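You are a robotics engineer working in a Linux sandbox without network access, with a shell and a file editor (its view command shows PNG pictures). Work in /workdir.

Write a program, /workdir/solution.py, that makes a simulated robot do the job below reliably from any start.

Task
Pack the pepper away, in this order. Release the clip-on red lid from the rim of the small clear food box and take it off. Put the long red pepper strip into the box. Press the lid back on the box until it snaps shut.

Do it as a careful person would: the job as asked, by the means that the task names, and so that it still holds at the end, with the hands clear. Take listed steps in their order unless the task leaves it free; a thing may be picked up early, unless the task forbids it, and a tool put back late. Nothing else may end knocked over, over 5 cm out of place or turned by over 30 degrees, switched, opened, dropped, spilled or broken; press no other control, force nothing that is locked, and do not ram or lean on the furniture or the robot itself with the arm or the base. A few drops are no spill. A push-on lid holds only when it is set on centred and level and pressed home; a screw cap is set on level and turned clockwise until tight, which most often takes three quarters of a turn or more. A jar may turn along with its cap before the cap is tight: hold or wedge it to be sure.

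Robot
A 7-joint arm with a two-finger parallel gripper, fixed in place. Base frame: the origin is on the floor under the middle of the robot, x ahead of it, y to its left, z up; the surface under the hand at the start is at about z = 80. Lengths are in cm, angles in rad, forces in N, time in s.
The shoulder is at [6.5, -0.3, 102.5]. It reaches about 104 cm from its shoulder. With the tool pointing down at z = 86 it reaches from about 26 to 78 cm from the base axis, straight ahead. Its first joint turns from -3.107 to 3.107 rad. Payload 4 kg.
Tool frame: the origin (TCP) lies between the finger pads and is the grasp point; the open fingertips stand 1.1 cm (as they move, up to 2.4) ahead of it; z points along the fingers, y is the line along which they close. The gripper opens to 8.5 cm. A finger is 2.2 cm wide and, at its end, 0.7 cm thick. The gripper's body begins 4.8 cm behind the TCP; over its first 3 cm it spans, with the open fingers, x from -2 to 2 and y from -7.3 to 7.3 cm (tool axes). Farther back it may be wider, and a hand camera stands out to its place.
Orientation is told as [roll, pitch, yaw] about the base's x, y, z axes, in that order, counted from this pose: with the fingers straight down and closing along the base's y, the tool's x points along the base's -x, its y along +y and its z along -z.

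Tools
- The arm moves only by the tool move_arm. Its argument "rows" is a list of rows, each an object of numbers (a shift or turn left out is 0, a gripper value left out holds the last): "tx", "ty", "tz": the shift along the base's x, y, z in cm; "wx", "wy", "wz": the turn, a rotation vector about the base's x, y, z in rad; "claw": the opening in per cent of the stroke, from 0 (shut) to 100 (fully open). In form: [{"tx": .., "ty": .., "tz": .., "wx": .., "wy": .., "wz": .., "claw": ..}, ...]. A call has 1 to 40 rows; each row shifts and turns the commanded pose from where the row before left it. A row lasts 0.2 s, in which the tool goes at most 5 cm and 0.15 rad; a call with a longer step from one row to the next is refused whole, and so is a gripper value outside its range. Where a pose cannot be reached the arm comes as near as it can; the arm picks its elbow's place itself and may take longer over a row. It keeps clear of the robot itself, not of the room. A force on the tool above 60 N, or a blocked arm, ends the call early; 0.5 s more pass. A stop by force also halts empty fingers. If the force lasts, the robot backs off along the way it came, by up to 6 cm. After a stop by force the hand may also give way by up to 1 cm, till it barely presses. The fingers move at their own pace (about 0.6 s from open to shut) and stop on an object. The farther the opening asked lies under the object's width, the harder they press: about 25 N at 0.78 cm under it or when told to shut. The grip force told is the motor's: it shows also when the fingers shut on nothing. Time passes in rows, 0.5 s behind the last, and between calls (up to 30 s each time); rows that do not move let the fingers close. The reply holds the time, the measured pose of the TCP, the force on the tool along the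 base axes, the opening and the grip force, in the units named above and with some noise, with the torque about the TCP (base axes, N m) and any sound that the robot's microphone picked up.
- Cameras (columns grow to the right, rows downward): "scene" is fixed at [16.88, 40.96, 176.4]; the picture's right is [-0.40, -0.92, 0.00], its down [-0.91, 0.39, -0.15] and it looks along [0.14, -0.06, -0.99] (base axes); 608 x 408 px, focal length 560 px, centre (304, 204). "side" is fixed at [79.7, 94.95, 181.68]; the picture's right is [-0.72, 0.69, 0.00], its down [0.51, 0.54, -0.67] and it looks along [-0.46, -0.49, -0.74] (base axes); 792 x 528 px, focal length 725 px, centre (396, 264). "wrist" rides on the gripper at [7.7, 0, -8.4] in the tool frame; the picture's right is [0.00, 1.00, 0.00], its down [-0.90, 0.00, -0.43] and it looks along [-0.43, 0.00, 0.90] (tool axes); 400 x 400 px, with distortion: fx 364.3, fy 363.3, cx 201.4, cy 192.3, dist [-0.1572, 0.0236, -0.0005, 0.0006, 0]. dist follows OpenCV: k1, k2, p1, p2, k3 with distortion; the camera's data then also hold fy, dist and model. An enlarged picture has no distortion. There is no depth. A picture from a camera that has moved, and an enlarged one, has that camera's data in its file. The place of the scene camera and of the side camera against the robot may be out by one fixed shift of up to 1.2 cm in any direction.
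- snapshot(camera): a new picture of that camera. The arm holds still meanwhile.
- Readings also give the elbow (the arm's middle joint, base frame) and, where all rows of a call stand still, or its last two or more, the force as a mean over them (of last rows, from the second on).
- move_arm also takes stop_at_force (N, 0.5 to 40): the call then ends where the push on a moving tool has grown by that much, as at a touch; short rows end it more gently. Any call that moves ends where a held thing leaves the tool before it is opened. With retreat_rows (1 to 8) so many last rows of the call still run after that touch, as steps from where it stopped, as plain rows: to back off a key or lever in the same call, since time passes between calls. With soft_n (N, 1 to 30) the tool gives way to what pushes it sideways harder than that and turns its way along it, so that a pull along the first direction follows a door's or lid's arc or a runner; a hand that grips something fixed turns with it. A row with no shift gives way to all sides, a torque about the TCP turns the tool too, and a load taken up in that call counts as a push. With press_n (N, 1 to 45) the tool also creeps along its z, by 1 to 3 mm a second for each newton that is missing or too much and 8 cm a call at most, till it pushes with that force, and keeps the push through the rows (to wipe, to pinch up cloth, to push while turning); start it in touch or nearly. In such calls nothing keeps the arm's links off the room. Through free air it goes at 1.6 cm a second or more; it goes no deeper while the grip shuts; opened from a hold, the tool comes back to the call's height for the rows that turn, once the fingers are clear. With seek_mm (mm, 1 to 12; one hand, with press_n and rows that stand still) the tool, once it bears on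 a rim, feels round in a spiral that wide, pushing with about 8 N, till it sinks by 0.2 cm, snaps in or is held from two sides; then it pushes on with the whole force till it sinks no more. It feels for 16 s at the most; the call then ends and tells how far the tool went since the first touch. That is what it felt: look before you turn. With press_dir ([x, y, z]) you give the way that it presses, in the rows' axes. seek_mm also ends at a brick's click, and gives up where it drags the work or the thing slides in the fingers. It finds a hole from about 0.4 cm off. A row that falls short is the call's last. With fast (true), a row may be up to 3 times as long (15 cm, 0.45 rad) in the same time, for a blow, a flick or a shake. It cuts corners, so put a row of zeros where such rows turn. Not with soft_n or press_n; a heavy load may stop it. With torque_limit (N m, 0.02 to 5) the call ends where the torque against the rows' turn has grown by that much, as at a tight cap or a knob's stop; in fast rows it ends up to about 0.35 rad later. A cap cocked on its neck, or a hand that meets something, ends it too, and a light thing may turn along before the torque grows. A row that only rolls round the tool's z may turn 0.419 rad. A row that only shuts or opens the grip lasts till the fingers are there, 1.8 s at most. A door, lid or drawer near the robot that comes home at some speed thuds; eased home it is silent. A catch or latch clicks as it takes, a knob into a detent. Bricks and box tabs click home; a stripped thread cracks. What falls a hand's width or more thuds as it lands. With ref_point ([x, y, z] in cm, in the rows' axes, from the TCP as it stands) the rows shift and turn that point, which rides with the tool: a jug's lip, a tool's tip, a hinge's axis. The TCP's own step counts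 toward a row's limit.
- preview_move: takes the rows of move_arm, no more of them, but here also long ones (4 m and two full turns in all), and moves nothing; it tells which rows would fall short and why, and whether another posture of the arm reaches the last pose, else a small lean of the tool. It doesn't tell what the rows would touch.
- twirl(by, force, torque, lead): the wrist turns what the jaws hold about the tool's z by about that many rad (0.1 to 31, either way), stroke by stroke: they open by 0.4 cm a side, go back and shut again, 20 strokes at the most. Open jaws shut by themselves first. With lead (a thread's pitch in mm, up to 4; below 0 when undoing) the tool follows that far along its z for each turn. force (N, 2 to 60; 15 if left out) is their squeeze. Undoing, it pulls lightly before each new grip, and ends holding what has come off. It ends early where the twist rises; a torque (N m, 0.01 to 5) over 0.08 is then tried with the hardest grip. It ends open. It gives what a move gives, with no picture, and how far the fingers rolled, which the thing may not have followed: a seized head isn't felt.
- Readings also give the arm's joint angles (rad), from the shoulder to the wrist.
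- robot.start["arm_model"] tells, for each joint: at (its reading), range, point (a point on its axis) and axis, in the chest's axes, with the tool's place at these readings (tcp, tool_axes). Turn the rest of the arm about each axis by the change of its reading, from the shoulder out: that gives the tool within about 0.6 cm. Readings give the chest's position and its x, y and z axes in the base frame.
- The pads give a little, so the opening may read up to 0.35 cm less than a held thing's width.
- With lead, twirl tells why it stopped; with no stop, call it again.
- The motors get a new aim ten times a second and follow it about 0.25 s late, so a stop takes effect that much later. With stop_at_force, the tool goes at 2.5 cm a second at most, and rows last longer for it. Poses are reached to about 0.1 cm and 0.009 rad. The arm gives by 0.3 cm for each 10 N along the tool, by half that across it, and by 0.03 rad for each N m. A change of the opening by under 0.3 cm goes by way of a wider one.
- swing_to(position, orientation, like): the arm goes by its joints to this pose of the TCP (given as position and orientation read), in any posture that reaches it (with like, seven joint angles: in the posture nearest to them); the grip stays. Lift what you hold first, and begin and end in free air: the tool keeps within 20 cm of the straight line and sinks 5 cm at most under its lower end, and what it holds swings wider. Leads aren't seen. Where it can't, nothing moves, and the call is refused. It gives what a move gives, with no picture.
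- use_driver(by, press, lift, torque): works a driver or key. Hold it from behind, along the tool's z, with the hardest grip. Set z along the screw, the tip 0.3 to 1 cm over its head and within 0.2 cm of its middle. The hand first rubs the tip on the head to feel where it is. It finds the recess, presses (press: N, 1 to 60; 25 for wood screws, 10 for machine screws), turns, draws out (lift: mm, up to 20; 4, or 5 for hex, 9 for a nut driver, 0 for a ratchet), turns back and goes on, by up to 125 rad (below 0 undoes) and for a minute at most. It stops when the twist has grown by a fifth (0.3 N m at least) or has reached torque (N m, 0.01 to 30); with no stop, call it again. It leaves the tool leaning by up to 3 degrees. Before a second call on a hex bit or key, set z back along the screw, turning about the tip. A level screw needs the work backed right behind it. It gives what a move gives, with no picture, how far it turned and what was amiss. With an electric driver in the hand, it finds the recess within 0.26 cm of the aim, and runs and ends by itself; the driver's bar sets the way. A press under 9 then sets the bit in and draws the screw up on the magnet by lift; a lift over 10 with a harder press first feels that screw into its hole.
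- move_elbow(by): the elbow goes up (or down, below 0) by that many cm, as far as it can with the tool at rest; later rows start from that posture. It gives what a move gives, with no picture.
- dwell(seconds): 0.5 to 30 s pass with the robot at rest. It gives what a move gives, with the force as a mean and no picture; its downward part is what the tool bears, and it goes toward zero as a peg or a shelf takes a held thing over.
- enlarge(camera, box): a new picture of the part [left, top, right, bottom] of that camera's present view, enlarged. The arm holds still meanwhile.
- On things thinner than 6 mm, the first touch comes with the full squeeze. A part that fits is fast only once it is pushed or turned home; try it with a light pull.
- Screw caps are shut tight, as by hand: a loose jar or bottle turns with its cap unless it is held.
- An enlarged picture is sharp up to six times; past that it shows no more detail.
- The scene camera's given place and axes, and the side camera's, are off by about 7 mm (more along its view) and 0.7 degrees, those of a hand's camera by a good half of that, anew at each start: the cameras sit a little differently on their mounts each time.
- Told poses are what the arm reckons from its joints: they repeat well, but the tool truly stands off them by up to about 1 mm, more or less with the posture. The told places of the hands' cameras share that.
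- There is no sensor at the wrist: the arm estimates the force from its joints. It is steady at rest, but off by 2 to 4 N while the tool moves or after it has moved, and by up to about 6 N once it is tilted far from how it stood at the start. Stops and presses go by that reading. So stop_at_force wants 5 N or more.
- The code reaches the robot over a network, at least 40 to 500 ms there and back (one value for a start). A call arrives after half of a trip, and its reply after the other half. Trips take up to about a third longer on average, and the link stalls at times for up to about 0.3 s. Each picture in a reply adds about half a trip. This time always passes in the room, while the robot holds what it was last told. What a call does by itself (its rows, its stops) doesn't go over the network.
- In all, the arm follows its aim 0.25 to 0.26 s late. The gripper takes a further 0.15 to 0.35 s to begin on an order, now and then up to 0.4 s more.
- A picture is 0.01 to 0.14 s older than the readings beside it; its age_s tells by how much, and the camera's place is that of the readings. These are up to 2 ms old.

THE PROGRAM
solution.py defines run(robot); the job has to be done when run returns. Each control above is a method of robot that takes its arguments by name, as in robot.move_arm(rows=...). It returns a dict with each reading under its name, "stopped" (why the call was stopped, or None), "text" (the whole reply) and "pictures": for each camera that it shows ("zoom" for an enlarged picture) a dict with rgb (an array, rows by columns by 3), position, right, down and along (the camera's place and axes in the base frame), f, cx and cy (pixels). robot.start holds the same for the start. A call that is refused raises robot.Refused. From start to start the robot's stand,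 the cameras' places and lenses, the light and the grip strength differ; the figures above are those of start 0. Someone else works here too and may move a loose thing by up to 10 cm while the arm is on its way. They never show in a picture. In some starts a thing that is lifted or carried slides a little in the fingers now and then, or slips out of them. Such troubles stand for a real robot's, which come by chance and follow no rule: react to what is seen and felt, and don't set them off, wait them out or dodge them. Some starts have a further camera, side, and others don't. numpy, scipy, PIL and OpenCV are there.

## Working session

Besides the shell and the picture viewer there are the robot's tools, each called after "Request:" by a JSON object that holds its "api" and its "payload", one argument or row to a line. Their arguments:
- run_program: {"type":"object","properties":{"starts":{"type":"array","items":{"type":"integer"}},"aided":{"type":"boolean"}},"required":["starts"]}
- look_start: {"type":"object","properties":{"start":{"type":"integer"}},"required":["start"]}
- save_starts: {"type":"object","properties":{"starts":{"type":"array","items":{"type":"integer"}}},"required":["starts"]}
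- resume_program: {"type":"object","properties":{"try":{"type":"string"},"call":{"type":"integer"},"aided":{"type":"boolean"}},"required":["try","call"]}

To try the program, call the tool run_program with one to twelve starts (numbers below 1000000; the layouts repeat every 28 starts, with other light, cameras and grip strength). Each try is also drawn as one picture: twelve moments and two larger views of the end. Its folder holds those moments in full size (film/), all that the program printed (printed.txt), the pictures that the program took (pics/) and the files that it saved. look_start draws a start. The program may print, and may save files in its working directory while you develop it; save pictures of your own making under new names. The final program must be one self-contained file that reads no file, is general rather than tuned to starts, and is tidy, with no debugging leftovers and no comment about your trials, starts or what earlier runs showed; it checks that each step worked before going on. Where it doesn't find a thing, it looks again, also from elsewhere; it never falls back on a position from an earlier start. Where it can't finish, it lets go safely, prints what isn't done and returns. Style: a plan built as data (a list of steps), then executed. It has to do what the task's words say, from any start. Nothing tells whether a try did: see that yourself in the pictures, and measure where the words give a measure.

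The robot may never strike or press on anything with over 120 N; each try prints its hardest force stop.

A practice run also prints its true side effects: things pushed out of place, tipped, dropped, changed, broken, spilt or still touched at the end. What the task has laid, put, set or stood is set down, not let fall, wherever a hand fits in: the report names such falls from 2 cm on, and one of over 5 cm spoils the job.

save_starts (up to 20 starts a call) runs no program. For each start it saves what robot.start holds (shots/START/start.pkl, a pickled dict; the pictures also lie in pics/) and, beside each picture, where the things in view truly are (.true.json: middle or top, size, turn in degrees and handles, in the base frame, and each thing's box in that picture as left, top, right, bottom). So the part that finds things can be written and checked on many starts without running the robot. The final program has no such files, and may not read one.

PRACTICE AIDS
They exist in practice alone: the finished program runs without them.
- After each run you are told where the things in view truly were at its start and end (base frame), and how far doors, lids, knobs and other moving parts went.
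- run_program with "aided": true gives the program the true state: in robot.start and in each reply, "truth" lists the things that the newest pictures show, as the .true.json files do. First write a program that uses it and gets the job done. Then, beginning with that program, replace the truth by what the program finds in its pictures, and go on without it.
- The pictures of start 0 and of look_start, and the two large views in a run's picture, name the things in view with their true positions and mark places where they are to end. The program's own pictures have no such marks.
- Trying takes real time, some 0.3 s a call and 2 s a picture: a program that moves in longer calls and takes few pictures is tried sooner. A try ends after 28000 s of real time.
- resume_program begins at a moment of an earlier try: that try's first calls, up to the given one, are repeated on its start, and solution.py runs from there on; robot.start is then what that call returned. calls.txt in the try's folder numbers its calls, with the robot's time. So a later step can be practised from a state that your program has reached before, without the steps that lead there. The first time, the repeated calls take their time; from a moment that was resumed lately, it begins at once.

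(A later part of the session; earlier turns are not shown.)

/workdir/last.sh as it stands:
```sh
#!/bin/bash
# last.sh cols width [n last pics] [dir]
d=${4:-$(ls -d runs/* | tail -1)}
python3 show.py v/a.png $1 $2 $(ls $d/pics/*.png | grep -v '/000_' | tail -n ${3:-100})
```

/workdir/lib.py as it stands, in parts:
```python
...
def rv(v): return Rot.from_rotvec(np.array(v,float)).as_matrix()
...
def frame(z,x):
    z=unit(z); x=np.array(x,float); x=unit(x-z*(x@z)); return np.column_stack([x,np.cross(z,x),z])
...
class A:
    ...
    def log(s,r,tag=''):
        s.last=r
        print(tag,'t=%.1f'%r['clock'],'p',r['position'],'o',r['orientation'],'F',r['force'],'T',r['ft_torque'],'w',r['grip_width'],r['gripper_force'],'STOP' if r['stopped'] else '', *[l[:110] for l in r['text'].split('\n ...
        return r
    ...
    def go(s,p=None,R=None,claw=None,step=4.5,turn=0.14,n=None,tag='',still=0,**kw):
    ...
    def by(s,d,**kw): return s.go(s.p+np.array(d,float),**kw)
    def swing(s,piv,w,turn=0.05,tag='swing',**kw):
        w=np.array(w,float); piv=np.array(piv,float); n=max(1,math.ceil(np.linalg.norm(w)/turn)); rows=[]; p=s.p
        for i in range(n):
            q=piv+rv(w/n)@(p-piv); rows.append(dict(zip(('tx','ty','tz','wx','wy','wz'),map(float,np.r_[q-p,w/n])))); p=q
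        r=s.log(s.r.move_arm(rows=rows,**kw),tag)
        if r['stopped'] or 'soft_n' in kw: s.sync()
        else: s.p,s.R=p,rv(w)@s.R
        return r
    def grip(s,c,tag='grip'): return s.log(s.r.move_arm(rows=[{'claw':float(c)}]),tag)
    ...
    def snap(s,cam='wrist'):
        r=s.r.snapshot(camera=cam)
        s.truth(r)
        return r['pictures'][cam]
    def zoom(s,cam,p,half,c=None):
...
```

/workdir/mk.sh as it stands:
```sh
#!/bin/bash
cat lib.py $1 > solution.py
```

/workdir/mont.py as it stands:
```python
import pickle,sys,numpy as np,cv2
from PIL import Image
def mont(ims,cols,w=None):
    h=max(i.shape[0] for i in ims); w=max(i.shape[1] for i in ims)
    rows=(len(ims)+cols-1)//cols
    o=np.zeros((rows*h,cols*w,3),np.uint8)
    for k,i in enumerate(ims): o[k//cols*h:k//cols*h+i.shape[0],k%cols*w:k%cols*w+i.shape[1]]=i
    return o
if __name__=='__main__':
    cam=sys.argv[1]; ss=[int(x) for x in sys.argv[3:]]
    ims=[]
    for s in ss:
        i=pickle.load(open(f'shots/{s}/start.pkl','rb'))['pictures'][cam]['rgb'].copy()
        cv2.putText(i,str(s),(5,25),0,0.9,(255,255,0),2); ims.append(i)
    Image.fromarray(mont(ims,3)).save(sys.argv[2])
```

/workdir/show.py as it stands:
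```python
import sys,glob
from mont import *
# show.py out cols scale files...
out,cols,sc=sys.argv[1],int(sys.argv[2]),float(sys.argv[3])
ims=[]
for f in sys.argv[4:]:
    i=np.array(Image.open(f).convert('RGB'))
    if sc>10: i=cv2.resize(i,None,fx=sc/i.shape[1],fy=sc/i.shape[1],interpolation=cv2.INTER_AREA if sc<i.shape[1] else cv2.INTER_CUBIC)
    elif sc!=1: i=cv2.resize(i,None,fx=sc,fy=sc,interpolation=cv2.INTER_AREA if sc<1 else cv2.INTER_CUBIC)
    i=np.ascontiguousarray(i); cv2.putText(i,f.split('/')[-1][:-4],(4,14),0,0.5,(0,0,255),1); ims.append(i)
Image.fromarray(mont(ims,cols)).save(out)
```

View /workdir/v/a.png

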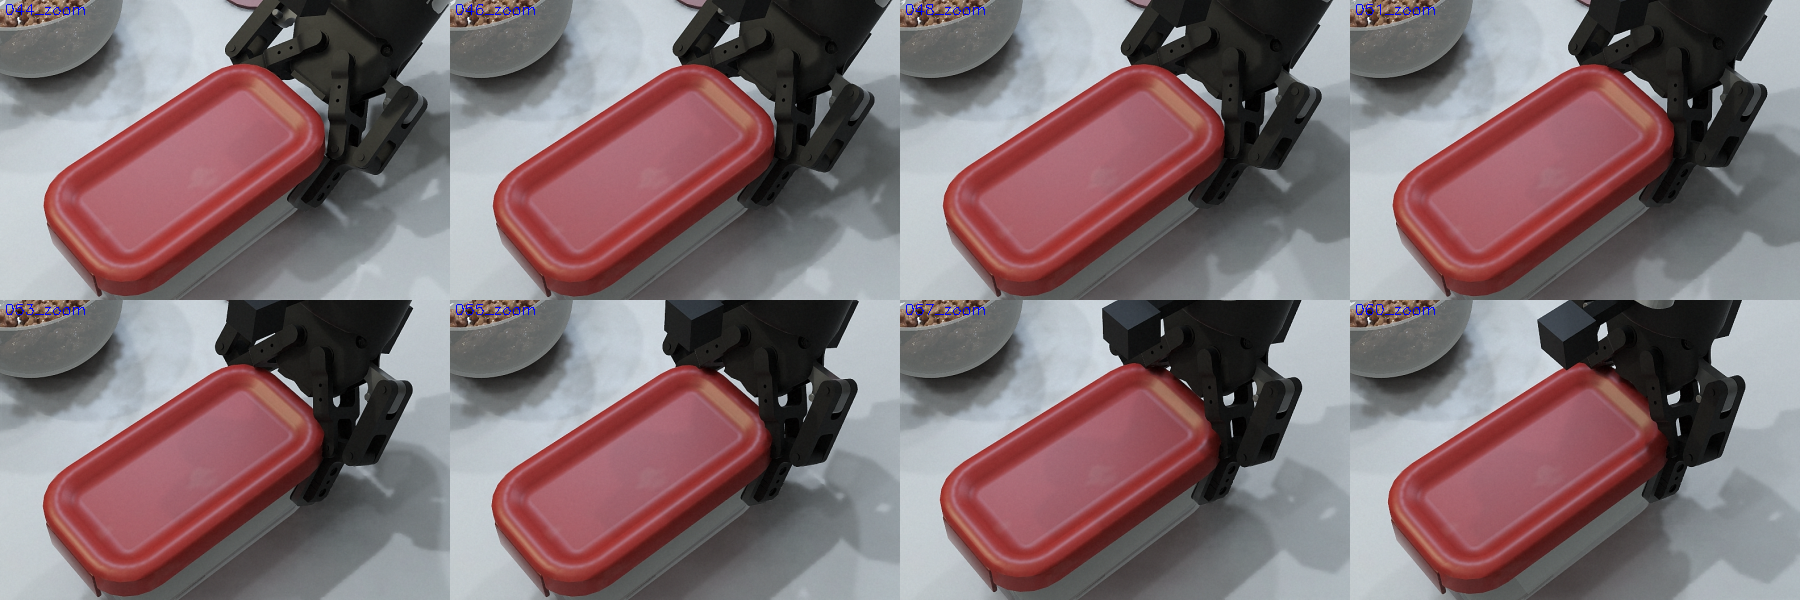

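```bash
cd /workdir; cat > e10.py <<'E'
def run(robot):
    a=A(robot)
    a.swing([44,21.7,83.2],[0.3,0,0],turn=0.04)
    a.snap()
    a.grip(100)
    a.snap()
    a.by([0,-6,1],step=1)
    a.snap()
    R=frame([0,0,-1],[0,1,0])
    a.go([44,15,92],R,claw=68)
    a.go([44,16.5,86.2],R,step=1.5)
    a.snap()
    for y in (18.2,18.5,18.8,19.1,19.4,19.7):
        a.go([44,y,86.2],R,step=0.3)
        a.snap()
E
./mk.sh e10.py; grep -n . runs/014_start3/calls.txt | tail -7
```

```text
42:42 53.6 s enlarge
43:43 55.1 s move_arm
44:44 55.1 s enlarge
45:45 56.6 s move_arm
46:46 56.7 s enlarge
47:47 58.2 s move_arm
48:48 58.2 s enlarge
```

Request:
{"api": "resume_program", "payload": {
  "try": "014_start3",
  "call": 44,
  "aided": true
}}

```text
start 3: the program ran to its end; ended at 72 s after 21 calls; force stops 0; side effects: none; picture: runs/015_start3/film.png
truly, at the start (base frame, cm): food box middle [44.0, 27.0, 83.0], turned -90.0 degrees; pepper strip middle [63.1, 1.0, 81.2], turned -90.0 degrees; kitchen timer dial middle [57.5, -32.5, 84.8], turned to 0.0 degrees (shut 0.0, open 355.0); carrot piece middle [63.0, -11.0, 81.8], turned -90.0 degrees; kitchen timer middle [57.5, -32.5, 81.7], turned -80.0 degrees; chopping board middle [68.0, -4.9, 80.2], turned -90.0 degrees
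truly, at the end (base frame, cm): food box middle [43.9, 28.1, 83.0], turned -90.0 degrees; pepper strip middle [63.1, 1.0, 81.2], turned -90.0 degrees; lid middle [44.0, 28.1, 85.9], turned -90.0 degrees; utensil drawer middle [46.3, 11.6, 70.2], slid to 0.0 (shut 0.0, open 33.0); minced chicken middle [63.4, 25.2, 82.0]; mince cup middle [65.7, 23.4, 83.8], turned -72.0 degrees; chicken morsel middle [66.7, 28.2, 82.1]; stove knob middle [70.3, 42.0, 84.0], turned to 0.0 degrees (shut 0.0, open 170.0); chopping board middle [68.0, -4.9, 80.2], turned -90.0 degrees; starch cup middle [78.8, 23.6, 83.8], turned -99.0 degrees; carrot piece middle [63.0, -11.0, 81.8], turned -90.0 degrees; gas can lever middle [71.2, 48.7, 85.4], slid to 0.0 (shut 0.0, open 2.4); gas can cover middle [83.5, 41.0, 86.7], turned to -0.0 degrees (shut 0.0, open 108.0)
truly, parts that move: kitchen timer dial turns from 0 (shut) to 355 (open) degrees: 0 at the start, 0 to 0 on the way, 0 at the end; utensil drawer slides from 0 (shut) to 330 (open) mm: 0 at the start, 0 to 0 on the way, 0 at the end; stove knob turns from 0 (shut) to 170 (open) degrees: 0 at the start, 0 to 0 on the way, 0 at the end; gas can lever slides from 0 (shut) to 24 (open) mm: 0 at the start, 0 to 0 on the way, 0 at the end; gas can cover turns from 0 (shut) to 108 (open) degrees: -0 at the start, -0 to -0 on the way, -0 at the end
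swing t=57.4 p [44.04, 21.02, 82.7] o [-0.007, 0.899, -1.575] F [-1.3, -1.3, 4.4] T [-0.19, -0.13, -0.03] w 7.75 39.8  heard: snap
       food box [44.0, 27.2, 83.2] y-91.0 t1  | lid [44.0, 27.1, 86.0] y-90.0 t1 
grip t=58.8 p [44.03, 21.02, 82.69] o [-0.002, 0.906, -1.569] F [-0.8, -1.9, 1.0] T [0.14, -0.1, 0.06] w 8.51 0.0  mean force: [-0.52, -1.72, 2.13]
       food box [44.0, 27.1, 83.0] y-90.0 t0  | lid [44.0, 27.2, 85.9] y-90.0 t0 
 t=60.9 p [44.01, 15.03, 83.61] o [-0.002, 0.906, -1.569] F [-0.4, -0.2, 3.5] T [-0.55, 0.1, 0.18] w 8.51 0.0 
       food box [44.0, 27.1, 83.0] y-90.0 t0  | lid [44.0, 27.2, 85.9] y-90.0 t0 
 t=63.0 p [44.0, 14.92, 91.8] o [0.004, -0.002, -1.567] F [-1.5, -0.3, -0.6] T [0.15, -0.3, -0.04] w 5.84 0.0 
 t=64.6 p [43.97, 16.47, 85.96] o [0.0, -0.005, -1.567] F [-0.7, -0.5, 1.4] T [0.08, -0.25, 0.07] w 5.84 0.1 
       food box [44.0, 27.1, 83.0] y-90.0 t0  | lid [44.0, 27.2, 85.9] y-90.0 t0 
 t=66.5 p [43.97, 18.23, 85.95] o [0.002, -0.005, -1.567] F [0.0, -1.3, 0.4] T [0.25, -0.1, 0.07] w 5.84 0.2 
       food box [44.0, 27.1, 83.0] y-90.0 t0  | lid [44.0, 27.2, 85.9] y-90.0 t0 
 t=67.7 p [44.01, 18.46, 85.97] o [0.002, -0.005, -1.567] F [0.3, -0.1, 0.8] T [0.03, 0.0, 0.02] w 5.84 0.1 
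       food box [44.0, 27.1, 83.0] y-90.0 t0  | lid [44.0, 27.2, 85.9] y-90.0 t0 
 t=68.8 p [44.04, 18.78, 86.02] o [0.002, -0.005, -1.569] F [-1.9, -0.6, 0.2] T [0.14, -0.29, 0.11] w 5.84 0.3 
       food box [44.0, 27.3, 83.0] y-90.0 t0  | lid [44.0, 27.3, 85.9] y-90.0 t0 
 t=70.0 p [44.01, 19.03, 86.01] o [0.002, -0.005, -1.567] F [0.1, -1.4, 0.5] T [0.16, 0.02, 0.14] w 5.84 0.0 
       food box [44.0, 27.5, 83.0] y-90.0 t0  | lid [44.0, 27.5, 85.9] y-90.0 t0 
 t=70.9 p [44.02, 19.36, 86.0] o [0.002, -0.005, -1.567] F [-0.8, -1.2, 0.4] T [0.18, -0.06, 0.19] w 5.84 0.0 
       food box [44.0, 27.8, 83.0] y-90.0 t0  | lid [44.0, 27.9, 85.9] y-90.0 t0 
 t=72.0 p [44.01, 19.62, 86.02] o [0.002, -0.005, -1.567] F [0.6, -0.5, 0.2] T [0.13, 0.05, 0.03] w 5.84 0.2 
       food box [43.9, 28.1, 83.0] y-90.0 t0  | lid [44.0, 28.1, 85.9] y-90.0 t0
```

```bash
cd /workdir; ./last.sh 5 380 10
```

```text
(no output)
```

View /workdir/v/a.png

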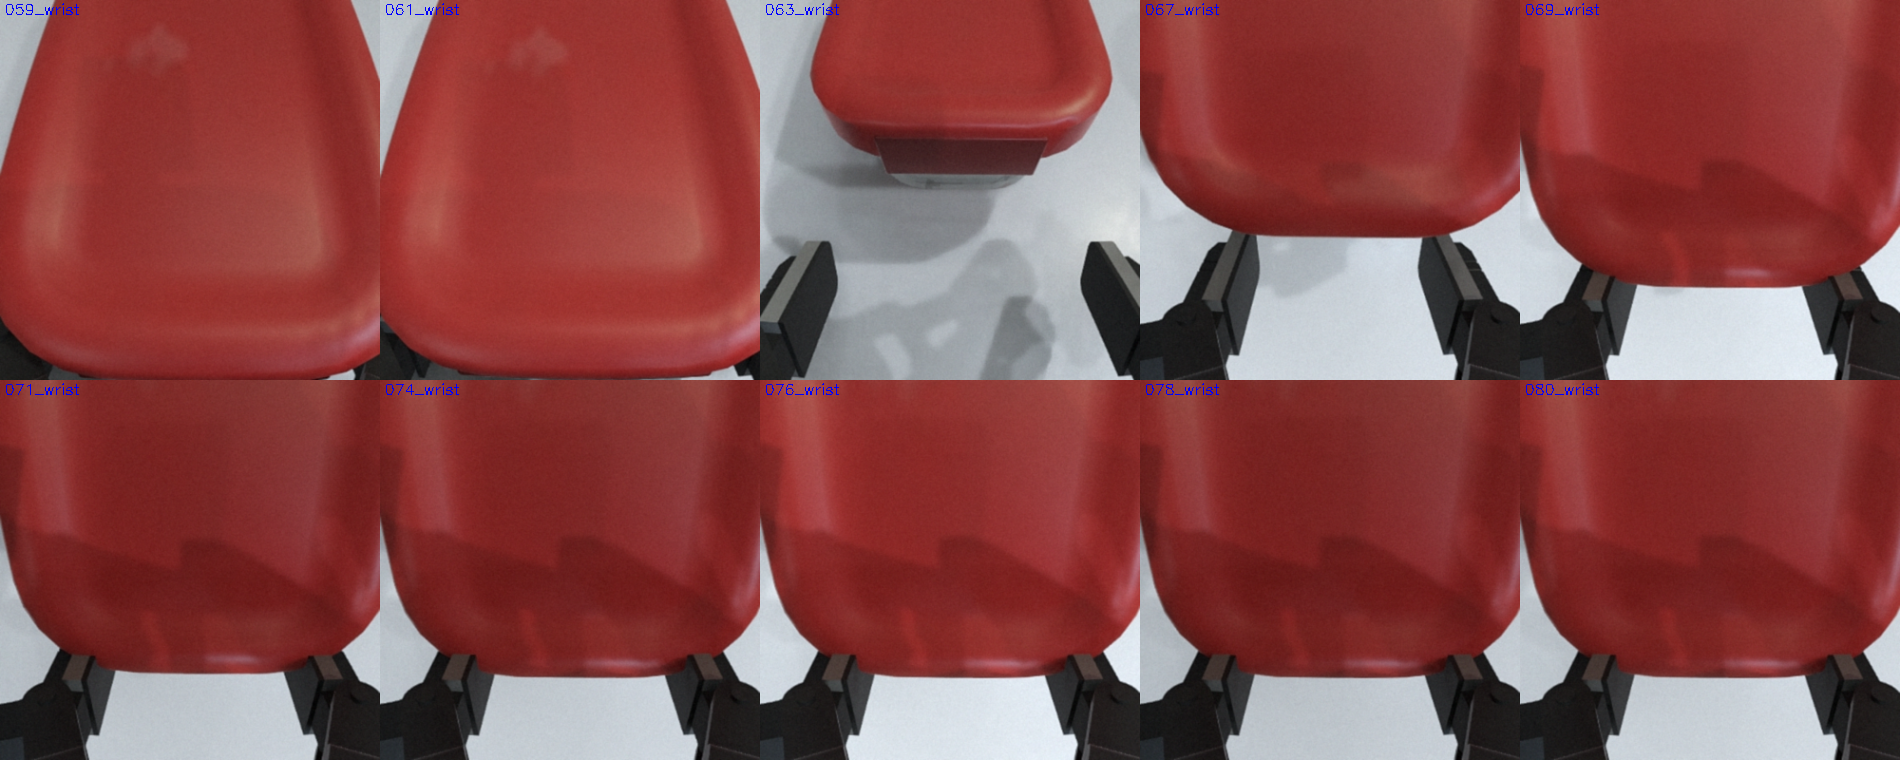

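```bash
cd /workdir; cat > e10.py <<'E'
def run(robot):
    a=A(robot)
    a.grip(100)
    a.snap()
    a.by([0,-1,0],step=0.2)
    a.snap()
    a.by([0,-5,1],step=1)
    a.snap()
    a.log(robot.dwell(seconds=3))
    R=frame([0,0,-1],[0,1,0])
    a.go([44,15,92],R,claw=68)
    a.go([44,16.5,86.4],R,step=1.5)
    a.snap()
    y=a.T['lid']['centre'][1]
    a.go([44,y-8.9,86.4],R,step=0.3)
    a.grip(0)
    a.snap()
    for i in range(3):
        a.by([0,0,1.5],step=0.25)
        a.zoom('side',[44,25,85],150)
E
./mk.sh e10.py
```

```text
(no output)
```

Request:
{"api": "resume_program", "payload": {
  "try": "014_start3",
  "call": 44,
  "aided": true
}}

```text
start 3: the program ran to its end; ended at 77 s after 20 calls; force stops 0; side effects: food box was pushed out of place; food box/cap is still touched; picture: runs/016_start3/film.png
truly, at the start (base frame, cm): food box middle [44.0, 27.0, 83.0], turned -90.0 degrees; pepper strip middle [63.1, 1.0, 81.2], turned -90.0 degrees; kitchen timer dial middle [57.5, -32.5, 84.8], turned to 0.0 degrees (shut 0.0, open 355.0); carrot piece middle [63.0, -11.0, 81.8], turned -90.0 degrees; kitchen timer middle [57.5, -32.5, 81.7], turned -80.0 degrees; chopping board middle [68.0, -4.9, 80.2], turned -90.0 degrees
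truly, at the end (base frame, cm): food box middle [43.9, 27.3, 87.5], turned -90.0 degrees; pepper strip middle [63.1, 1.0, 81.2], turned -90.0 degrees; lid middle [43.9, 27.3, 90.3], turned -90.0 degrees; utensil drawer middle [46.3, 11.6, 70.2], slid to 0.0 (shut 0.0, open 33.0); minced chicken middle [63.4, 25.2, 82.0]; mince cup middle [65.7, 23.4, 83.8], turned -72.0 degrees; chicken morsel middle [66.7, 28.2, 82.1]; chopping board middle [68.0, -4.9, 80.2], turned -90.0 degrees; stove knob middle [70.3, 42.0, 84.0], turned to 0.0 degrees (shut 0.0, open 170.0); carrot piece middle [63.0, -11.0, 81.8], turned -90.0 degrees; starch cup middle [78.8, 23.6, 83.8], turned -99.0 degrees; gas can lever middle [71.2, 48.7, 85.4], slid to 0.0 (shut 0.0, open 2.4)
truly, parts that move: kitchen timer dial turns from 0 (shut) to 355 (open) degrees: 0 at the start, 0 to 0 on the way, 0 at the end; utensil drawer slides from 0 (shut) to 330 (open) mm: 0 at the start, 0 to 0 on the way, 0 at the end; stove knob turns from 0 (shut) to 170 (open) degrees: 0 at the start, 0 to 0 on the way, 0 at the end; gas can lever slides from 0 (shut) to 24 (open) mm: 0 at the start, 0 to 0 on the way, 0 at the end; gas can cover turns from 0 (shut) to 108 (open) degrees: -0 at the start, -0 to -0 on the way, -0 at the end
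grip t=56.4 p [44.02, 20.92, 82.84] o [-0.009, 0.609, -1.576] F [-0.7, 0.1, 1.2] T [-0.07, -0.1, 0.19] w 8.51 0.1  mean force: [-0.5, -0.59, 2.8] heard: snap
       food box [44.0, 27.2, 83.0] y-91.0 t0  | lid [44.0, 27.3, 85.9] y-91.0 t0 
 t=58.2 p [44.02, 19.96, 82.86] o [-0.007, 0.609, -1.576] F [0.4, -1.0, 1.4] T [0.16, 0.19, 0.2] w 8.51 0.0 
       food box [44.0, 27.2, 83.0] y-91.0 t0  | lid [44.0, 27.3, 85.9] y-91.0 t0 
 t=60.1 p [44.0, 14.99, 83.9] o [-0.007, 0.609, -1.576] F [0.0, 0.7, 0.8] T [0.01, -0.03, 0.09] w 8.51 0.0 
       food box [44.0, 27.2, 83.0] y-91.0 t0  | lid [44.0, 27.3, 85.9] y-91.0 t0 
 t=63.8 p [43.99, 15.02, 83.87] o [-0.007, 0.607, -1.576] F [-0.7, 1.0, 1.4] T [-0.21, -0.08, 0.06] w 8.51 0.0  mean force: [-0.59, 0.77, 1.19]
 t=65.4 p [44.07, 15.0, 91.85] o [0.002, -0.002, -1.572] F [-0.2, -1.0, -1.8] T [0.11, -0.04, 0.07] w 5.84 0.2 
 t=67.0 p [44.07, 16.52, 86.18] o [0.0, -0.005, -1.571] F [-1.9, -1.2, -0.1] T [0.23, -0.34, 0.17] w 5.84 0.1 
       food box [44.0, 27.2, 83.0] y-91.0 t0  | lid [44.0, 27.3, 85.9] y-91.0 t0 
 t=69.1 p [44.02, 18.42, 86.22] o [0.0, -0.005, -1.571] F [-0.7, -0.5, 2.1] T [0.32, -0.1, 0.22] w 5.84 0.0 
grip t=70.8 p [44.02, 18.42, 86.25] o [0.0, -0.005, -1.569] F [-0.4, -0.7, 2.0] T [0.26, -0.11, 0.21] w 5.02 40.2  mean force: [-0.58, -0.58, 1.96]
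       food box [43.9, 27.3, 83.0] y-90.0 t0  | lid [43.9, 27.4, 85.9] y-90.0 t0 
 t=72.8 p [44.06, 18.38, 87.76] o [0.0, -0.007, -1.569] F [0.9, -1.1, -3.3] T [0.27, 0.0, -0.08] w 5.02 39.6 
       food box [43.9, 27.3, 84.5] y-90.0 t0  | lid [43.9, 27.3, 87.3] y-90.0 t0 
 t=74.9 p [44.06, 18.42, 89.27] o [0.0, -0.007, -1.569] F [0.4, -0.5, -1.8] T [0.13, 0.11, 0.06] w 5.02 40.4 
       food box [44.0, 27.3, 86.0] y-90.0 t0  | lid [44.0, 27.4, 88.9] y-90.0 t0 
 t=76.8 p [44.03, 18.4, 90.72] o [0.0, -0.007, -1.569] F [-1.2, 0.7, -1.4] T [-0.08, -0.22, -0.15] w 5.02 40.2 
       food box [43.9, 27.3, 87.5] y-90.0 t0  | lid [43.9, 27.4, 90.3] y-90.0 t0
```

Request:
{"api": "resume_program", "payload": {
  "try": "014_start3",
  "call": 48,
  "aided": true
}}

```text
start 3: the program ran to its end; ended at 80 s after 20 calls; force stops 0; side effects: food box/cap is still touched; picture: runs/017_start3/film.png
truly, at the start (base frame, cm): food box middle [44.0, 27.0, 83.0], turned -90.0 degrees; pepper strip middle [63.1, 1.0, 81.2], turned -90.0 degrees; kitchen timer dial middle [57.5, -32.5, 84.8], turned to 0.0 degrees (shut 0.0, open 355.0); carrot piece middle [63.0, -11.0, 81.8], turned -90.0 degrees; kitchen timer middle [57.5, -32.5, 81.7], turned -80.0 degrees; chopping board middle [68.0, -4.9, 80.2], turned -90.0 degrees
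truly, at the end (base frame, cm): food box middle [43.9, 27.6, 83.0], turned -90.0 degrees; pepper strip middle [63.1, 1.0, 81.2], turned -90.0 degrees; lid middle [43.9, 27.5, 90.5], turned -90.0 degrees; utensil drawer middle [46.3, 11.6, 70.2], slid to 0.0 (shut 0.0, open 33.0); minced chicken middle [63.4, 25.2, 82.0]; mince cup middle [65.7, 23.4, 83.8], turned -72.0 degrees; chicken morsel middle [66.7, 28.2, 82.1]; chopping board middle [68.0, -4.9, 80.2], turned -90.0 degrees; stove knob middle [70.3, 42.0, 84.0], turned to 0.0 degrees (shut 0.0, open 170.0); carrot piece middle [63.0, -11.0, 81.8], turned -90.0 degrees; starch cup middle [78.8, 23.6, 83.8], turned -99.0 degrees; gas can lever middle [71.2, 48.7, 85.4], slid to 0.0 (shut 0.0, open 2.4)
truly, parts that move: kitchen timer dial turns from 0 (shut) to 355 (open) degrees: 0 at the start, 0 to 0 on the way, 0 at the end; utensil drawer slides from 0 (shut) to 330 (open) mm: 0 at the start, 0 to 0 on the way, 0 at the end; stove knob turns from 0 (shut) to 170 (open) degrees: 0 at the start, 0 to 0 on the way, 0 at the end; gas can lever slides from 0 (shut) to 24 (open) mm: 0 at the start, 0 to 0 on the way, 0 at the end; gas can cover turns from 0 (shut) to 108 (open) degrees: -0 at the start, -0 to -0 on the way, -0 at the end
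grip t=59.9 p [44.1, 20.85, 83.14] o [-0.004, 0.457, -1.569] F [-0.1, -1.4, 1.2] T [0.3, -0.1, 0.19] w 8.51 0.0  mean force: [-0.35, -1.38, 1.27]
       food box [44.1, 27.4, 83.0] y-91.0 t0  | lid [44.1, 27.4, 86.1] y-90.0 t0 
 t=61.7 p [44.01, 19.95, 82.91] o [-0.011, 0.443, -1.572] F [0.5, -0.1, 1.9] T [-0.11, 0.16, 0.16] w 8.51 0.0 
       food box [44.1, 27.4, 83.0] y-91.0 t0  | lid [44.1, 27.4, 86.1] y-90.0 t0 
 t=63.6 p [43.99, 14.93, 83.96] o [-0.007, 0.445, -1.57] F [-0.4, 0.8, 1.6] T [-0.22, 0.12, 0.01] w 8.51 0.0 
       food box [44.1, 27.4, 83.0] y-91.0 t0  | lid [44.1, 27.4, 86.1] y-90.0 t0 
 t=67.4 p [43.99, 14.96, 83.93] o [-0.007, 0.443, -1.571] F [-1.8, -0.1, 1.5] T [-0.15, -0.07, -0.06] w 8.51 0.0  mean force: [-1.36, 0.49, 1.61]
 t=68.8 p [43.9, 15.02, 91.76] o [0.003, -0.01, -1.576] F [-1.0, 0.3, 0.2] T [0.12, -0.05, 0.04] w 5.84 0.1 
 t=70.3 p [43.9, 16.56, 86.14] o [0.002, -0.014, -1.576] F [0.2, -0.9, 0.9] T [0.23, -0.08, 0.14] w 5.84 0.0 
       food box [44.1, 27.4, 83.0] y-91.0 t0  | lid [44.1, 27.4, 86.1] y-90.0 t0 
 t=72.5 p [43.95, 18.62, 86.18] o [0.002, -0.014, -1.574] F [1.5, -1.8, -1.5] T [0.5, 0.03, -0.04] w 5.84 0.0 
grip t=74.2 p [43.95, 18.61, 86.19] o [0.0, -0.012, -1.574] F [0.4, -1.6, -2.2] T [0.44, -0.1, -0.03] w 5.02 40.3  mean force: [0.87, -1.57, -2.05]
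       food box [43.9, 27.6, 83.0] y-90.0 t0  | lid [43.9, 27.6, 86.1] y-90.0 t0 
 t=76.1 p [43.9, 18.57, 87.68] o [0.002, -0.012, -1.574] F [-0.6, -1.0, -1.4] T [0.33, -0.06, -0.18] w 5.02 40.8 
       food box [43.9, 27.6, 83.0] y-90.0 t0  | lid [43.9, 27.5, 87.5] y-90.0 t0 
 t=78.2 p [43.94, 18.64, 89.17] o [0.002, -0.012, -1.574] F [0.4, -0.1, 0.0] T [0.05, 0.03, 0.1] w 5.02 40.4 
       food box [43.9, 27.6, 83.0] y-90.0 t0  | lid [43.9, 27.6, 89.0] y-90.0 t0 
 t=80.1 p [43.95, 18.6, 90.71] o [0.002, -0.012, -1.574] F [-0.3, -0.3, -2.1] T [0.02, 0.06, 0.0] w 5.02 40.5 
       food box [43.9, 27.6, 83.0] y-90.0 t0  | lid [43.9, 27.5, 90.5] y-90.0 t0
```

```bash
cd /workdir; cat > e11.py <<'E'
def run(robot):
    a=A(robot)
    a.R=frame([0,0,-1],[0,1,0]); R=a.R
    a.snap()
    a.by([0,-21,0],step=2)
    a.go([44,a.p[1],83],step=1.5)
    a.go([44,a.p[1],81.7],step=0.2,stop_at_force=5)
    a.snap()
    a.grip(72)
    a.by([0,-1.2,0.2],step=0.5)
    a.by([0,0,10])
    a.snap()
    for p,R in (([44,27.6-7.7+10,100],R),([44,27.6-7.7+7,95],R),([44+3,27.6,100],frame([0,0,-1],[-1,0,0])),([63,3,95],frame([0,0,-1],[0,1,0]))):
        a.go(p,R); c=a.snap()
    a.zoom('wrist',[63.1,1,81],100,c)
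    a.zoom('scene',[44,27,83],70)
    a.zoom('side',[44,27,83],130)
E
./mk.sh e11.py; tail -1 runs/017_start3/calls.txt
```

```text
68 80.2 s enlarge
```

Request:
{"api": "resume_program", "payload": {
  "try": "017_start3",
  "call": 68,
  "aided": true
}}

```text
start 3: the program ran to its end; ended at 103 s after 22 calls; force stops 0; side effects: none; picture: runs/018_start3/film.png
truly, at the start (base frame, cm): food box middle [44.0, 27.0, 83.0], turned -90.0 degrees; pepper strip middle [63.1, 1.0, 81.2], turned -90.0 degrees; kitchen timer dial middle [57.5, -32.5, 84.8], turned to 0.0 degrees (shut 0.0, open 355.0); carrot piece middle [63.0, -11.0, 81.8], turned -90.0 degrees; kitchen timer middle [57.5, -32.5, 81.7], turned -80.0 degrees; chopping board middle [68.0, -4.9, 80.2], turned -90.0 degrees
truly, at the end (base frame, cm): food box middle [43.9, 27.6, 83.0], turned -90.0 degrees; pepper strip middle [63.1, 1.0, 81.2], turned -90.0 degrees; chopping board middle [68.0, -4.9, 80.2], turned -90.0 degrees; carrot piece middle [63.0, -11.0, 81.8], turned -90.0 degrees; lid middle [44.0, 6.6, 81.8], turned -90.0 degrees; mince cup middle [65.7, 23.4, 83.8], turned -72.0 degrees; minced chicken middle [63.4, 25.2, 82.0]; chicken morsel middle [66.7, 28.2, 82.1]; starch cup middle [78.8, 23.6, 83.8], turned -99.0 degrees; utensil drawer middle [46.3, 11.6, 70.2], slid to 0.0 (shut 0.0, open 33.0); salt shaker middle [77.0, -29.5, 84.4], turned -90.0 degrees; kitchen timer dial middle [57.5, -32.5, 84.8], turned to 0.0 degrees (shut 0.0, open 355.0); kitchen timer middle [57.5, -32.5, 81.7], turned -80.0 degrees; carrot piece middle [92.1, 27.2, 83.5], turned -81.0 degrees; utensil tray middle [99.8, 0.8, 80.8], turned -90.0 degrees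; slim spatula middle [99.5, -4.0, 80.8], turned -91.0 degrees
truly, parts that move: kitchen timer dial turns from 0 (shut) to 355 (open) degrees: 0 at the start, 0 to 0 on the way, 0 at the end; utensil drawer slides from 0 (shut) to 330 (open) mm: 0 at the start, 0 to 0 on the way, 0 at the end; stove knob turns from 0 (shut) to 170 (open) degrees: 0 at the start, 0 to 0 on the way, 0 at the end; gas can lever slides from 0 (shut) to 24 (open) mm: 0 at the start, 0 to 0 on the way, 0 at the end; gas can cover turns from 0 (shut) to 108 (open) degrees: -0 at the start, -0 to -0 on the way, -0 at the end; linen drawer slides from 0 (shut) to 330 (open) mm: 0 at the start, 0 to 0 on the way, 0 at the end
       food box [43.9, 27.6, 83.0] y-90.0 t0  | lid [43.9, 27.5, 90.5] y-90.0 t0 
 t=83.2 p [43.92, -2.44, 90.69] o [0.002, -0.012, -1.574] F [-0.6, -0.6, -0.8] T [0.09, -0.21, 0.09] w 5.02 40.8 
 t=85.0 p [44.09, -2.41, 82.98] o [0.002, -0.014, -1.574] F [0.3, -1.0, 1.3] T [0.32, 0.12, 0.07] w 5.02 40.3 
 t=87.0 p [44.05, -2.39, 82.17] o [0.002, -0.014, -1.574] F [0.6, -2.1, 0.0] T [0.34, -0.01, 0.0] w 5.02 40.2 STOP stopped in row 7: the force on the tool changed by as much as was asked; the commanded pose now lies on the ro
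       food box [43.9, 27.6, 83.0] y-90.0 t0  | lid [44.0, 6.6, 82.0] y-90.0 t0 
grip t=88.7 p [44.05, -2.39, 82.17] o [0.002, -0.014, -1.574] F [0.5, -1.7, 0.6] T [0.31, 0.0, -0.01] w 6.2 0.0  mean force: [0.6, -1.8, 0.35]
 t=89.9 p [44.01, -3.66, 82.41] o [0.002, -0.012, -1.574] F [1.2, 1.4, -0.8] T [-0.11, 0.19, 0.0] w 6.2 0.0 
 t=91.1 p [43.98, -3.62, 92.45] o [0.005, -0.014, -1.574] F [1.7, -1.6, -0.3] T [0.14, 0.18, 0.15] w 6.2 0.1 
       food box [43.9, 27.6, 83.0] y-90.0 t0  | lid [44.0, 6.6, 81.8] y-90.0 t0 
 t=94.2 p [44.02, 29.82, 99.96] o [-0.003, -0.003, -1.569] F [-0.8, 0.5, -0.7] T [0.04, -0.02, -0.07] w 6.2 0.0 
       food box [43.9, 27.6, 83.0] y-90.0 t0  | lid [44.0, 6.6, 81.8] y-90.0 t0 
 t=96.0 p [43.97, 26.91, 95.07] o [-0.001, 0.003, -1.571] F [0.9, -0.5, -0.7] T [0.34, -0.09, 0.15] w 6.2 0.0 
       food box [43.9, 27.6, 83.0] y-90.0 t0  | lid [44.0, 6.6, 81.8] y-90.0 t0 
 t=99.2 p [46.97, 27.64, 100.03] o [0.002, -0.002, -0.002] F [-0.5, -0.5, 0.0] T [0.13, -0.19, 0.1] w 6.2 0.1 
       food box [43.9, 27.6, 83.0] y-90.0 t0  | lid [44.0, 6.6, 81.8] y-90.0 t0 
 t=102.3 p [62.93, 3.06, 94.99] o [-0.004, 0.0, -1.573] F [0.7, -2.0, -0.3] T [0.3, -0.06, -0.04] w 6.2 0.0 
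       food box [43.9, 27.6, 83.0] y-90.0 t0  | lid [44.0, 6.6, 81.8] y-90.0 t0 
       food box [43.9, 27.6, 83.0] y-90.0 t0  | lid [44.0, 6.6, 81.8] y-90.0 t0 
       food box [43.9, 27.6, 83.0] y-90.0 t0  | lid [44.0, 6.6, 81.8] y-90.0 t0 
       food box [43.9, 27.6, 83.0] y-90.0 t0  | lid [44.0, 6.6, 81.8] y-90.0 t0
```

```bash
cd /workdir; d=$(ls -d runs/* | tail -1); python3 show.py v/a.png 5 400 $(ls $d/pics/*.png | grep -v '/000_' | grep -v -e scene -e side| tail -n 10)
```

```text
(no output)
```

View /workdir/v/a.png

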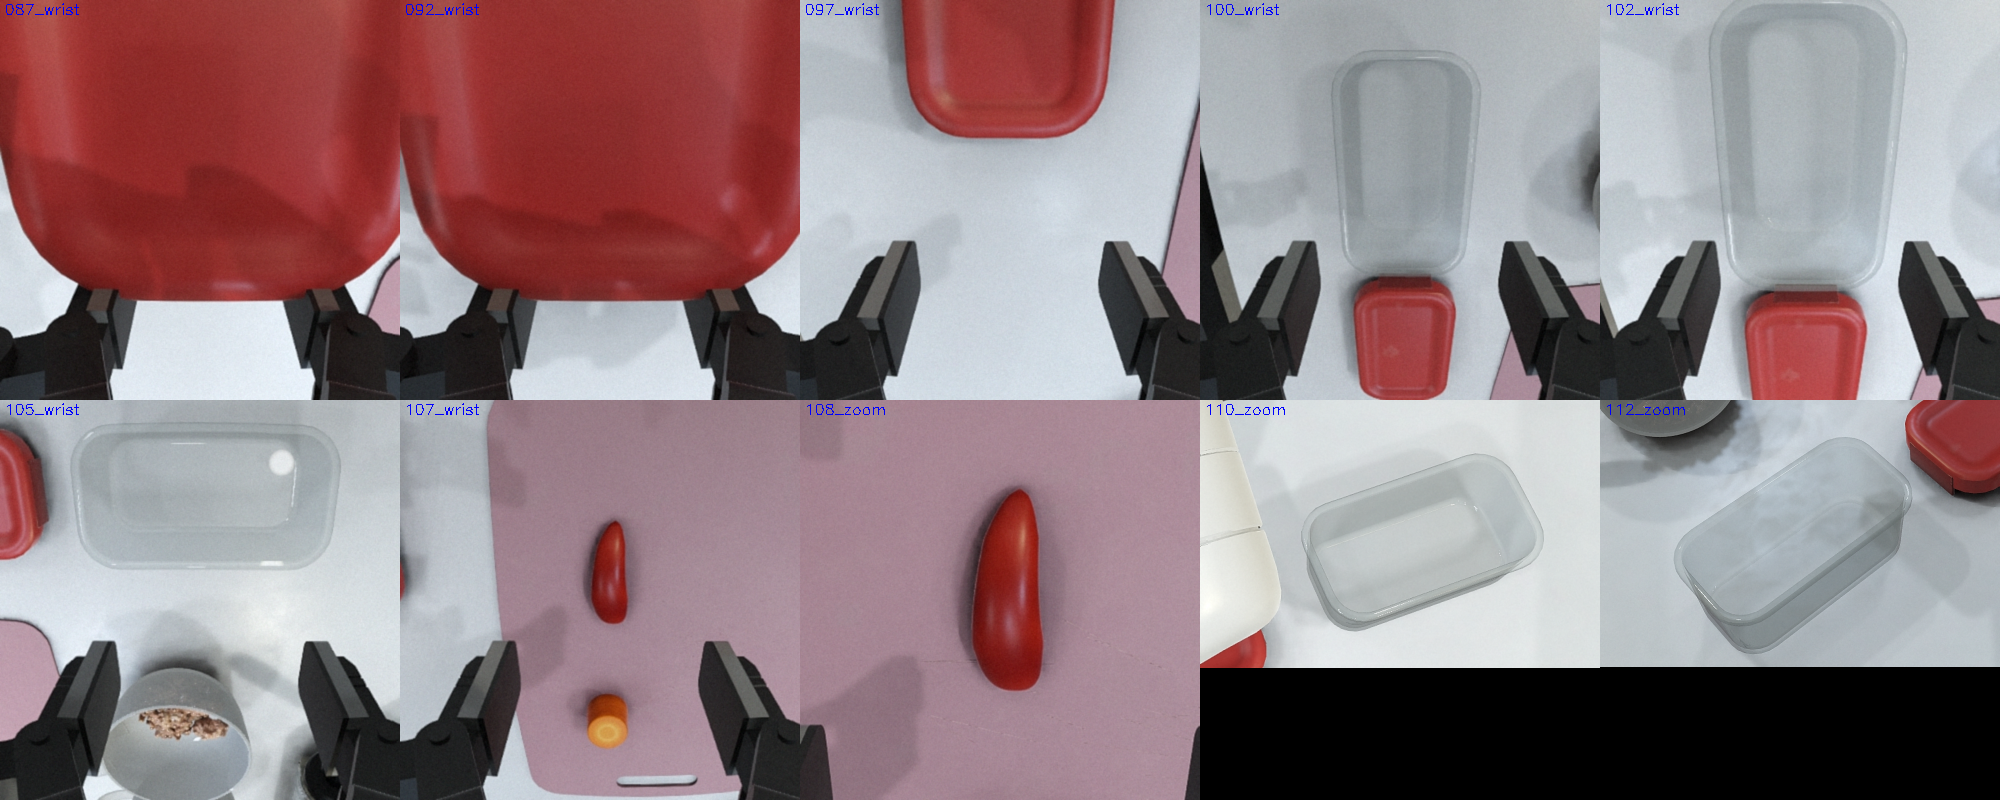

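```bash
cd /workdir; cat > e12.py <<'E'
def run(robot):
    a=A(robot)
    R=frame([0,0,-1],[0,1,0])
    def pep():
        a.zoom('side',[44,27,84],110); print('   pepper',a.T['pepper strip'])
    a.go([63.1,0.8,88],R,claw=55)
    a.go([63.1,0.8,82.95],R,step=1)
    a.grip(0); a.snap()
    a.go([63.1,0.8,91],R,step=2)
    a.go([43.9,27.6,91],R,step=3); a.snap()
    a.go([43.9,27.6,86],R,step=1.5)
    a.go([43.9,27.6,82.5],R,step=0.25,stop_at_force=5); pep()
    a.go([43.9,27.6,88],R,step=1.5)
    R2=rv([0,0,0.8])@R
    a.go([43.9,27.6,88],R2)
    a.go([43.9,27.6,85.5],R2)
    a.go([43.9,27.6,82.5],R2,step=0.25,stop_at_force=5); pep(); a.snap()
    a.grip(38); pep()
    a.by([0,0,10],step=1.5); pep()
    a.go([44,-5,95],R,claw=68); a.snap()
    L=a.T['lid']['centre']
    a.go([L[0],L[1]-10.5,82.4],R,step=2)
    a.go([L[0],L[1]-9.15,82.3],R,step=0.3)
    a.grip(0); a.snap()
    a.by([0,0,8],step=1.5); a.snap(); pep()
E
./mk.sh e12.py; tail -1 runs/018_start3/calls.txt
```

```text
90 103.2 s enlarge
```

Request:
{"api": "resume_program", "payload": {
  "try": "018_start3",
  "call": 90,
  "aided": true
}}

```text
start 3: the program ran to its end; ended at 139 s after 30 calls; force stops 0; side effects: pepper broken; food box/cap is still touched; picture: runs/019_start3/film.png
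truly, at the start (base frame, cm): food box middle [44.0, 27.0, 83.0], turned -90.0 degrees; pepper strip middle [63.1, 1.0, 81.2], turned -90.0 degrees; kitchen timer dial middle [57.5, -32.5, 84.8], turned to 0.0 degrees (shut 0.0, open 355.0); carrot piece middle [63.0, -11.0, 81.8], turned -90.0 degrees; kitchen timer middle [57.5, -32.5, 81.7], turned -80.0 degrees; chopping board middle [68.0, -4.9, 80.2], turned -90.0 degrees
truly, at the end (base frame, cm): food box middle [43.8, 27.5, 83.0], turned -99.0 degrees; pepper strip middle [43.4, 27.5, 81.1], turned -51.0 degrees; lid middle [43.9, 6.6, 89.8], turned -91.0 degrees; carrot piece middle [63.0, -11.0, 81.8], turned -90.0 degrees; utensil drawer middle [46.3, 11.6, 70.2], slid to 0.0 (shut 0.0, open 33.0); chopping board middle [68.0, -4.9, 80.2], turned -90.0 degrees; kitchen timer dial middle [57.5, -32.5, 84.8], turned to 0.0 degrees (shut 0.0, open 355.0); kitchen timer middle [57.5, -32.5, 81.7], turned -80.0 degrees; minced chicken middle [63.4, 25.2, 82.0]; mince cup middle [65.7, 23.4, 83.8], turned -72.0 degrees; linen drawer middle [46.3, -34.3, 70.2], slid to 0.0 (shut 0.0, open 33.0); chicken morsel middle [66.7, 28.2, 82.1]; salt shaker middle [77.0, -29.5, 84.4], turned -90.0 degrees
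truly, parts that move: kitchen timer dial turns from 0 (shut) to 355 (open) degrees: 0 at the start, 0 to 0 on the way, 0 at the end; utensil drawer slides from 0 (shut) to 330 (open) mm: 0 at the start, 0 to 0 on the way, 0 at the end; stove knob turns from 0 (shut) to 170 (open) degrees: 0 at the start, 0 to 0 on the way, 0 at the end; gas can lever slides from 0 (shut) to 24 (open) mm: 0 at the start, 0 to 0 on the way, 0 at the end; linen drawer slides from 0 (shut) to 330 (open) mm: 0 at the start, 0 to 0 on the way, 0 at the end; gas can cover turns from 0 (shut) to 108 (open) degrees: -0 at the start, -0 to -0 on the way, -0 at the end
 -0.001, -0.773] F [-1.0, -0.1, 0.5] T [-0.05, -0.28, -0.01] w 2.01 40.5 
 t=121.6 p [43.9, 27.59, 85.47] o [0.0, -0.002, -0.775] F [0.6, 0.2, 0.7] T [0.02, 0.08, 0.17] w 2.01 40.9 
 t=124.5 p [43.94, 27.63, 83.35] o [0.005, -0.002, -0.773] F [-0.5, -0.4, -0.5] T [0.18, -0.12, 0.1] w 1.95 40.9 STOP stopped in row 12: the force on the tool changed by as much as was asked; the commanded pose now lies on the r
       food box [43.9, 27.6, 83.0] y-91.0 t0  | lid [44.0, 6.6, 81.8] y-90.0 t0 
   pepper {'name': 'pepper strip', 'centre': [43.7, 27.8, 81.6], 'size': [7.4, 2.5, 1.6], 'yaw': -44.0, 'tilt': 1, 'foot_top_z': [80.7, 82.5]}
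       food box [43.9, 27.6, 83.0] y-91.0 t0  | lid [44.0, 6.6, 81.8] y-90.0 t0 
grip t=126.0 p [43.89, 27.6, 83.32] o [0.005, -0.002, -0.773] F [-1.5, -0.4, 0.4] T [0.17, -0.03, 0.02] w 3.2 0.1  mean force: [-1.19, -0.92, 0.48]
       food box [43.8, 27.5, 83.0] y-99.0 t0  | lid [44.0, 6.6, 81.8] y-90.0 t0 
   pepper {'name': 'pepper strip', 'centre': [43.4, 27.5, 81.1], 'size': [7.4, 2.5, 1.6], 'yaw': -51.0, 'tilt': 30, 'foot_top_z': [79.7, 82.6]}
 t=128.2 p [43.84, 27.56, 93.4] o [0.005, -0.002, -0.773] F [0.1, -0.2, -0.6] T [0.13, -0.14, -0.12] w 3.2 0.0 
       food box [43.8, 27.5, 83.0] y-99.0 t0  | lid [44.0, 6.6, 81.8] y-90.0 t0 
   pepper {'name': 'pepper strip', 'centre': [43.4, 27.5, 81.1], 'size': [7.4, 2.5, 1.6], 'yaw': -51.0, 'tilt': 30, 'foot_top_z': [79.7, 82.6]}
 t=130.6 p [43.94, -5.08, 95.02] o [-0.003, 0.002, -1.567] F [-0.5, -1.1, 0.7] T [0.4, 0.03, 0.04] w 5.81 0.0 
       food box [43.8, 27.5, 83.0] y-99.0 t0  | lid [44.0, 6.6, 81.8] y-90.0 t0 
 t=132.8 p [43.93, -3.93, 82.43] o [-0.006, -0.002, -1.567] F [0.0, -1.3, -0.2] T [0.27, -0.08, 0.1] w 5.81 0.1 
 t=134.3 p [43.98, -2.57, 82.32] o [-0.004, -0.002, -1.565] F [-0.5, 0.7, -3.7] T [0.21, -0.02, -0.05] w 5.81 0.1 
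grip t=136.2 p [43.98, -2.57, 82.33] o [-0.006, -0.002, -1.565] F [-0.8, 0.2, -2.9] T [0.19, -0.05, -0.01] w 5.02 40.7  mean force: [-0.69, 0.48, -3.03]
       food box [43.8, 27.5, 83.0] y-99.0 t0  | lid [44.0, 6.6, 81.8] y-91.0 t0 
 t=138.2 p [43.98, -2.58, 90.35] o [-0.004, -0.002, -1.565] F [-0.5, 0.0, 0.2] T [0.06, -0.05, 0.09] w 5.02 40.5 
       food box [43.8, 27.5, 83.0] y-99.0 t0  | lid [44.0, 6.6, 89.8] y-91.0 t0 
       food box [43.8, 27.5, 83.0] y-99.0 t0  | lid [43.9, 6.6, 89.8] y-91.0 t0 
   pepper {'name': 'pepper strip', 'centre': [43.4, 27.5, 81.1], 'size': [7.4, 2.5, 1.6], 'yaw': -51.0, 'tilt': 30, 'foot_top_z': [79.7, 82.6]}
```

```bash
cd /workdir; d=$(ls -d runs/* | tail -1); cut -c1-200 $d/printed.txt | head -22;  python3 show.py v/a.png 6 330 $(ls $d/pics/*.png | grep -v '/000_' | grep -v -e scene -e side| tail -n 11)
```

```text
 t=104.7 p [63.12, 0.73, 87.99] o [0.002, 0.005, -1.571] F [0.8, -2.0, -0.3] T [0.41, 0.04, 0.11] w 4.69 0.1 
 t=106.5 p [63.08, 0.78, 82.96] o [0.002, 0.005, -1.571] F [0.2, -1.5, -0.9] T [0.24, -0.03, -0.03] w 4.69 0.1 
grip t=108.4 p [63.06, 0.77, 82.96] o [0.002, 0.005, -1.571] F [-0.5, -1.0, -0.5] T [0.23, -0.06, -0.08] w 2.01 40.9  mean force: [-0.31, -1.14, -0.77]
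       food box [43.9, 27.6, 83.0] y-90.0 t0  | lid [44.0, 6.6, 81.8] y-90.0 t0 
 t=110.3 p [63.12, 0.79, 91.01] o [0.002, 0.005, -1.571] F [0.0, 0.1, -0.2] T [0.06, -0.15, -0.04] w 2.01 40.9 
 t=113.1 p [43.84, 27.64, 91.03] o [0.002, 0.004, -1.571] F [-0.7, -2.2, 0.9] T [0.23, -0.23, -0.12] w 2.01 40.6 
       food box [43.9, 27.6, 83.0] y-90.0 t0  | lid [44.0, 6.6, 81.8] y-90.0 t0 
 t=114.7 p [43.88, 27.63, 86.01] o [0.0, 0.005, -1.571] F [1.1, 0.6, -0.1] T [-0.03, 0.22, 0.05] w 2.01 40.9 
 t=117.3 p [43.91, 27.62, 84.02] o [0.0, 0.005, -1.571] F [-0.2, -0.9, 1.2] T [0.3, -0.21, 0.08] w 2.01 40.8 STOP stopped in row 10: the force on the tool changed by as much as was asked; the commande
       food box [43.9, 27.6, 83.0] y-90.0 t0  | lid [44.0, 6.6, 81.8] y-90.0 t0 
   pepper {'name': 'pepper strip', 'centre': [43.9, 27.8, 82.3], 'size': [7.4, 2.5, 1.6], 'yaw': -90.0, 'tilt': 0, 'foot_top_z': [81.5, 83.1]}
 t=118.8 p [43.86, 27.55, 88.04] o [-0.002, -0.002, -1.571] F [0.1, 0.2, 0.2] T [0.08, 0.03, 0.13] w 2.01 41.4 
 t=120.8 p [43.88, 27.55, 88.04] o [0.001, -0.001, -0.773] F [-1.0, -0.1, 0.5] T [-0.05, -0.28, -0.01] w 2.01 40.5 
 t=121.6 p [43.9, 27.59, 85.47] o [0.0, -0.002, -0.775] F [0.6, 0.2, 0.7] T [0.02, 0.08, 0.17] w 2.01 40.9 
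 t=124.5 p [43.94, 27.63, 83.35] o [0.005, -0.002, -0.773] F [-0.5, -0.4, -0.5] T [0.18, -0.12, 0.1] w 1.95 40.9 STOP stopped in row 12: the force on the tool changed by as much as was asked; the comm
       food box [43.9, 27.6, 83.0] y-91.0 t0  | lid [44.0, 6.6, 81.8] y-90.0 t0 
   pepper {'name': 'pepper strip', 'centre': [43.7, 27.8, 81.6], 'size': [7.4, 2.5, 1.6], 'yaw': -44.0, 'tilt': 1, 'foot_top_z': [80.7, 82.5]}
       food box [43.9, 27.6, 83.0] y-91.0 t0  | lid [44.0, 6.6, 81.8] y-90.0 t0 
grip t=126.0 p [43.89, 27.6, 83.32] o [0.005, -0.002, -0.773] F [-1.5, -0.4, 0.4] T [0.17, -0.03, 0.02] w 3.2 0.1  mean force: [-1.19, -0.92, 0.48]
       food box [43.8, 27.5, 83.0] y-99.0 t0  | lid [44.0, 6.6, 81.8] y-90.0 t0 
   pepper {'name': 'pepper strip', 'centre': [43.4, 27.5, 81.1], 'size': [7.4, 2.5, 1.6], 'yaw': -51.0, 'tilt': 30, 'foot_top_z': [79.7, 82.6]}
 t=128.2 p [43.84, 27.56, 93.4] o [0.005, -0.002, -0.773] F [0.1, -0.2, -0.6] T [0.13, -0.14, -0.12] w 3.2 0.0 
```

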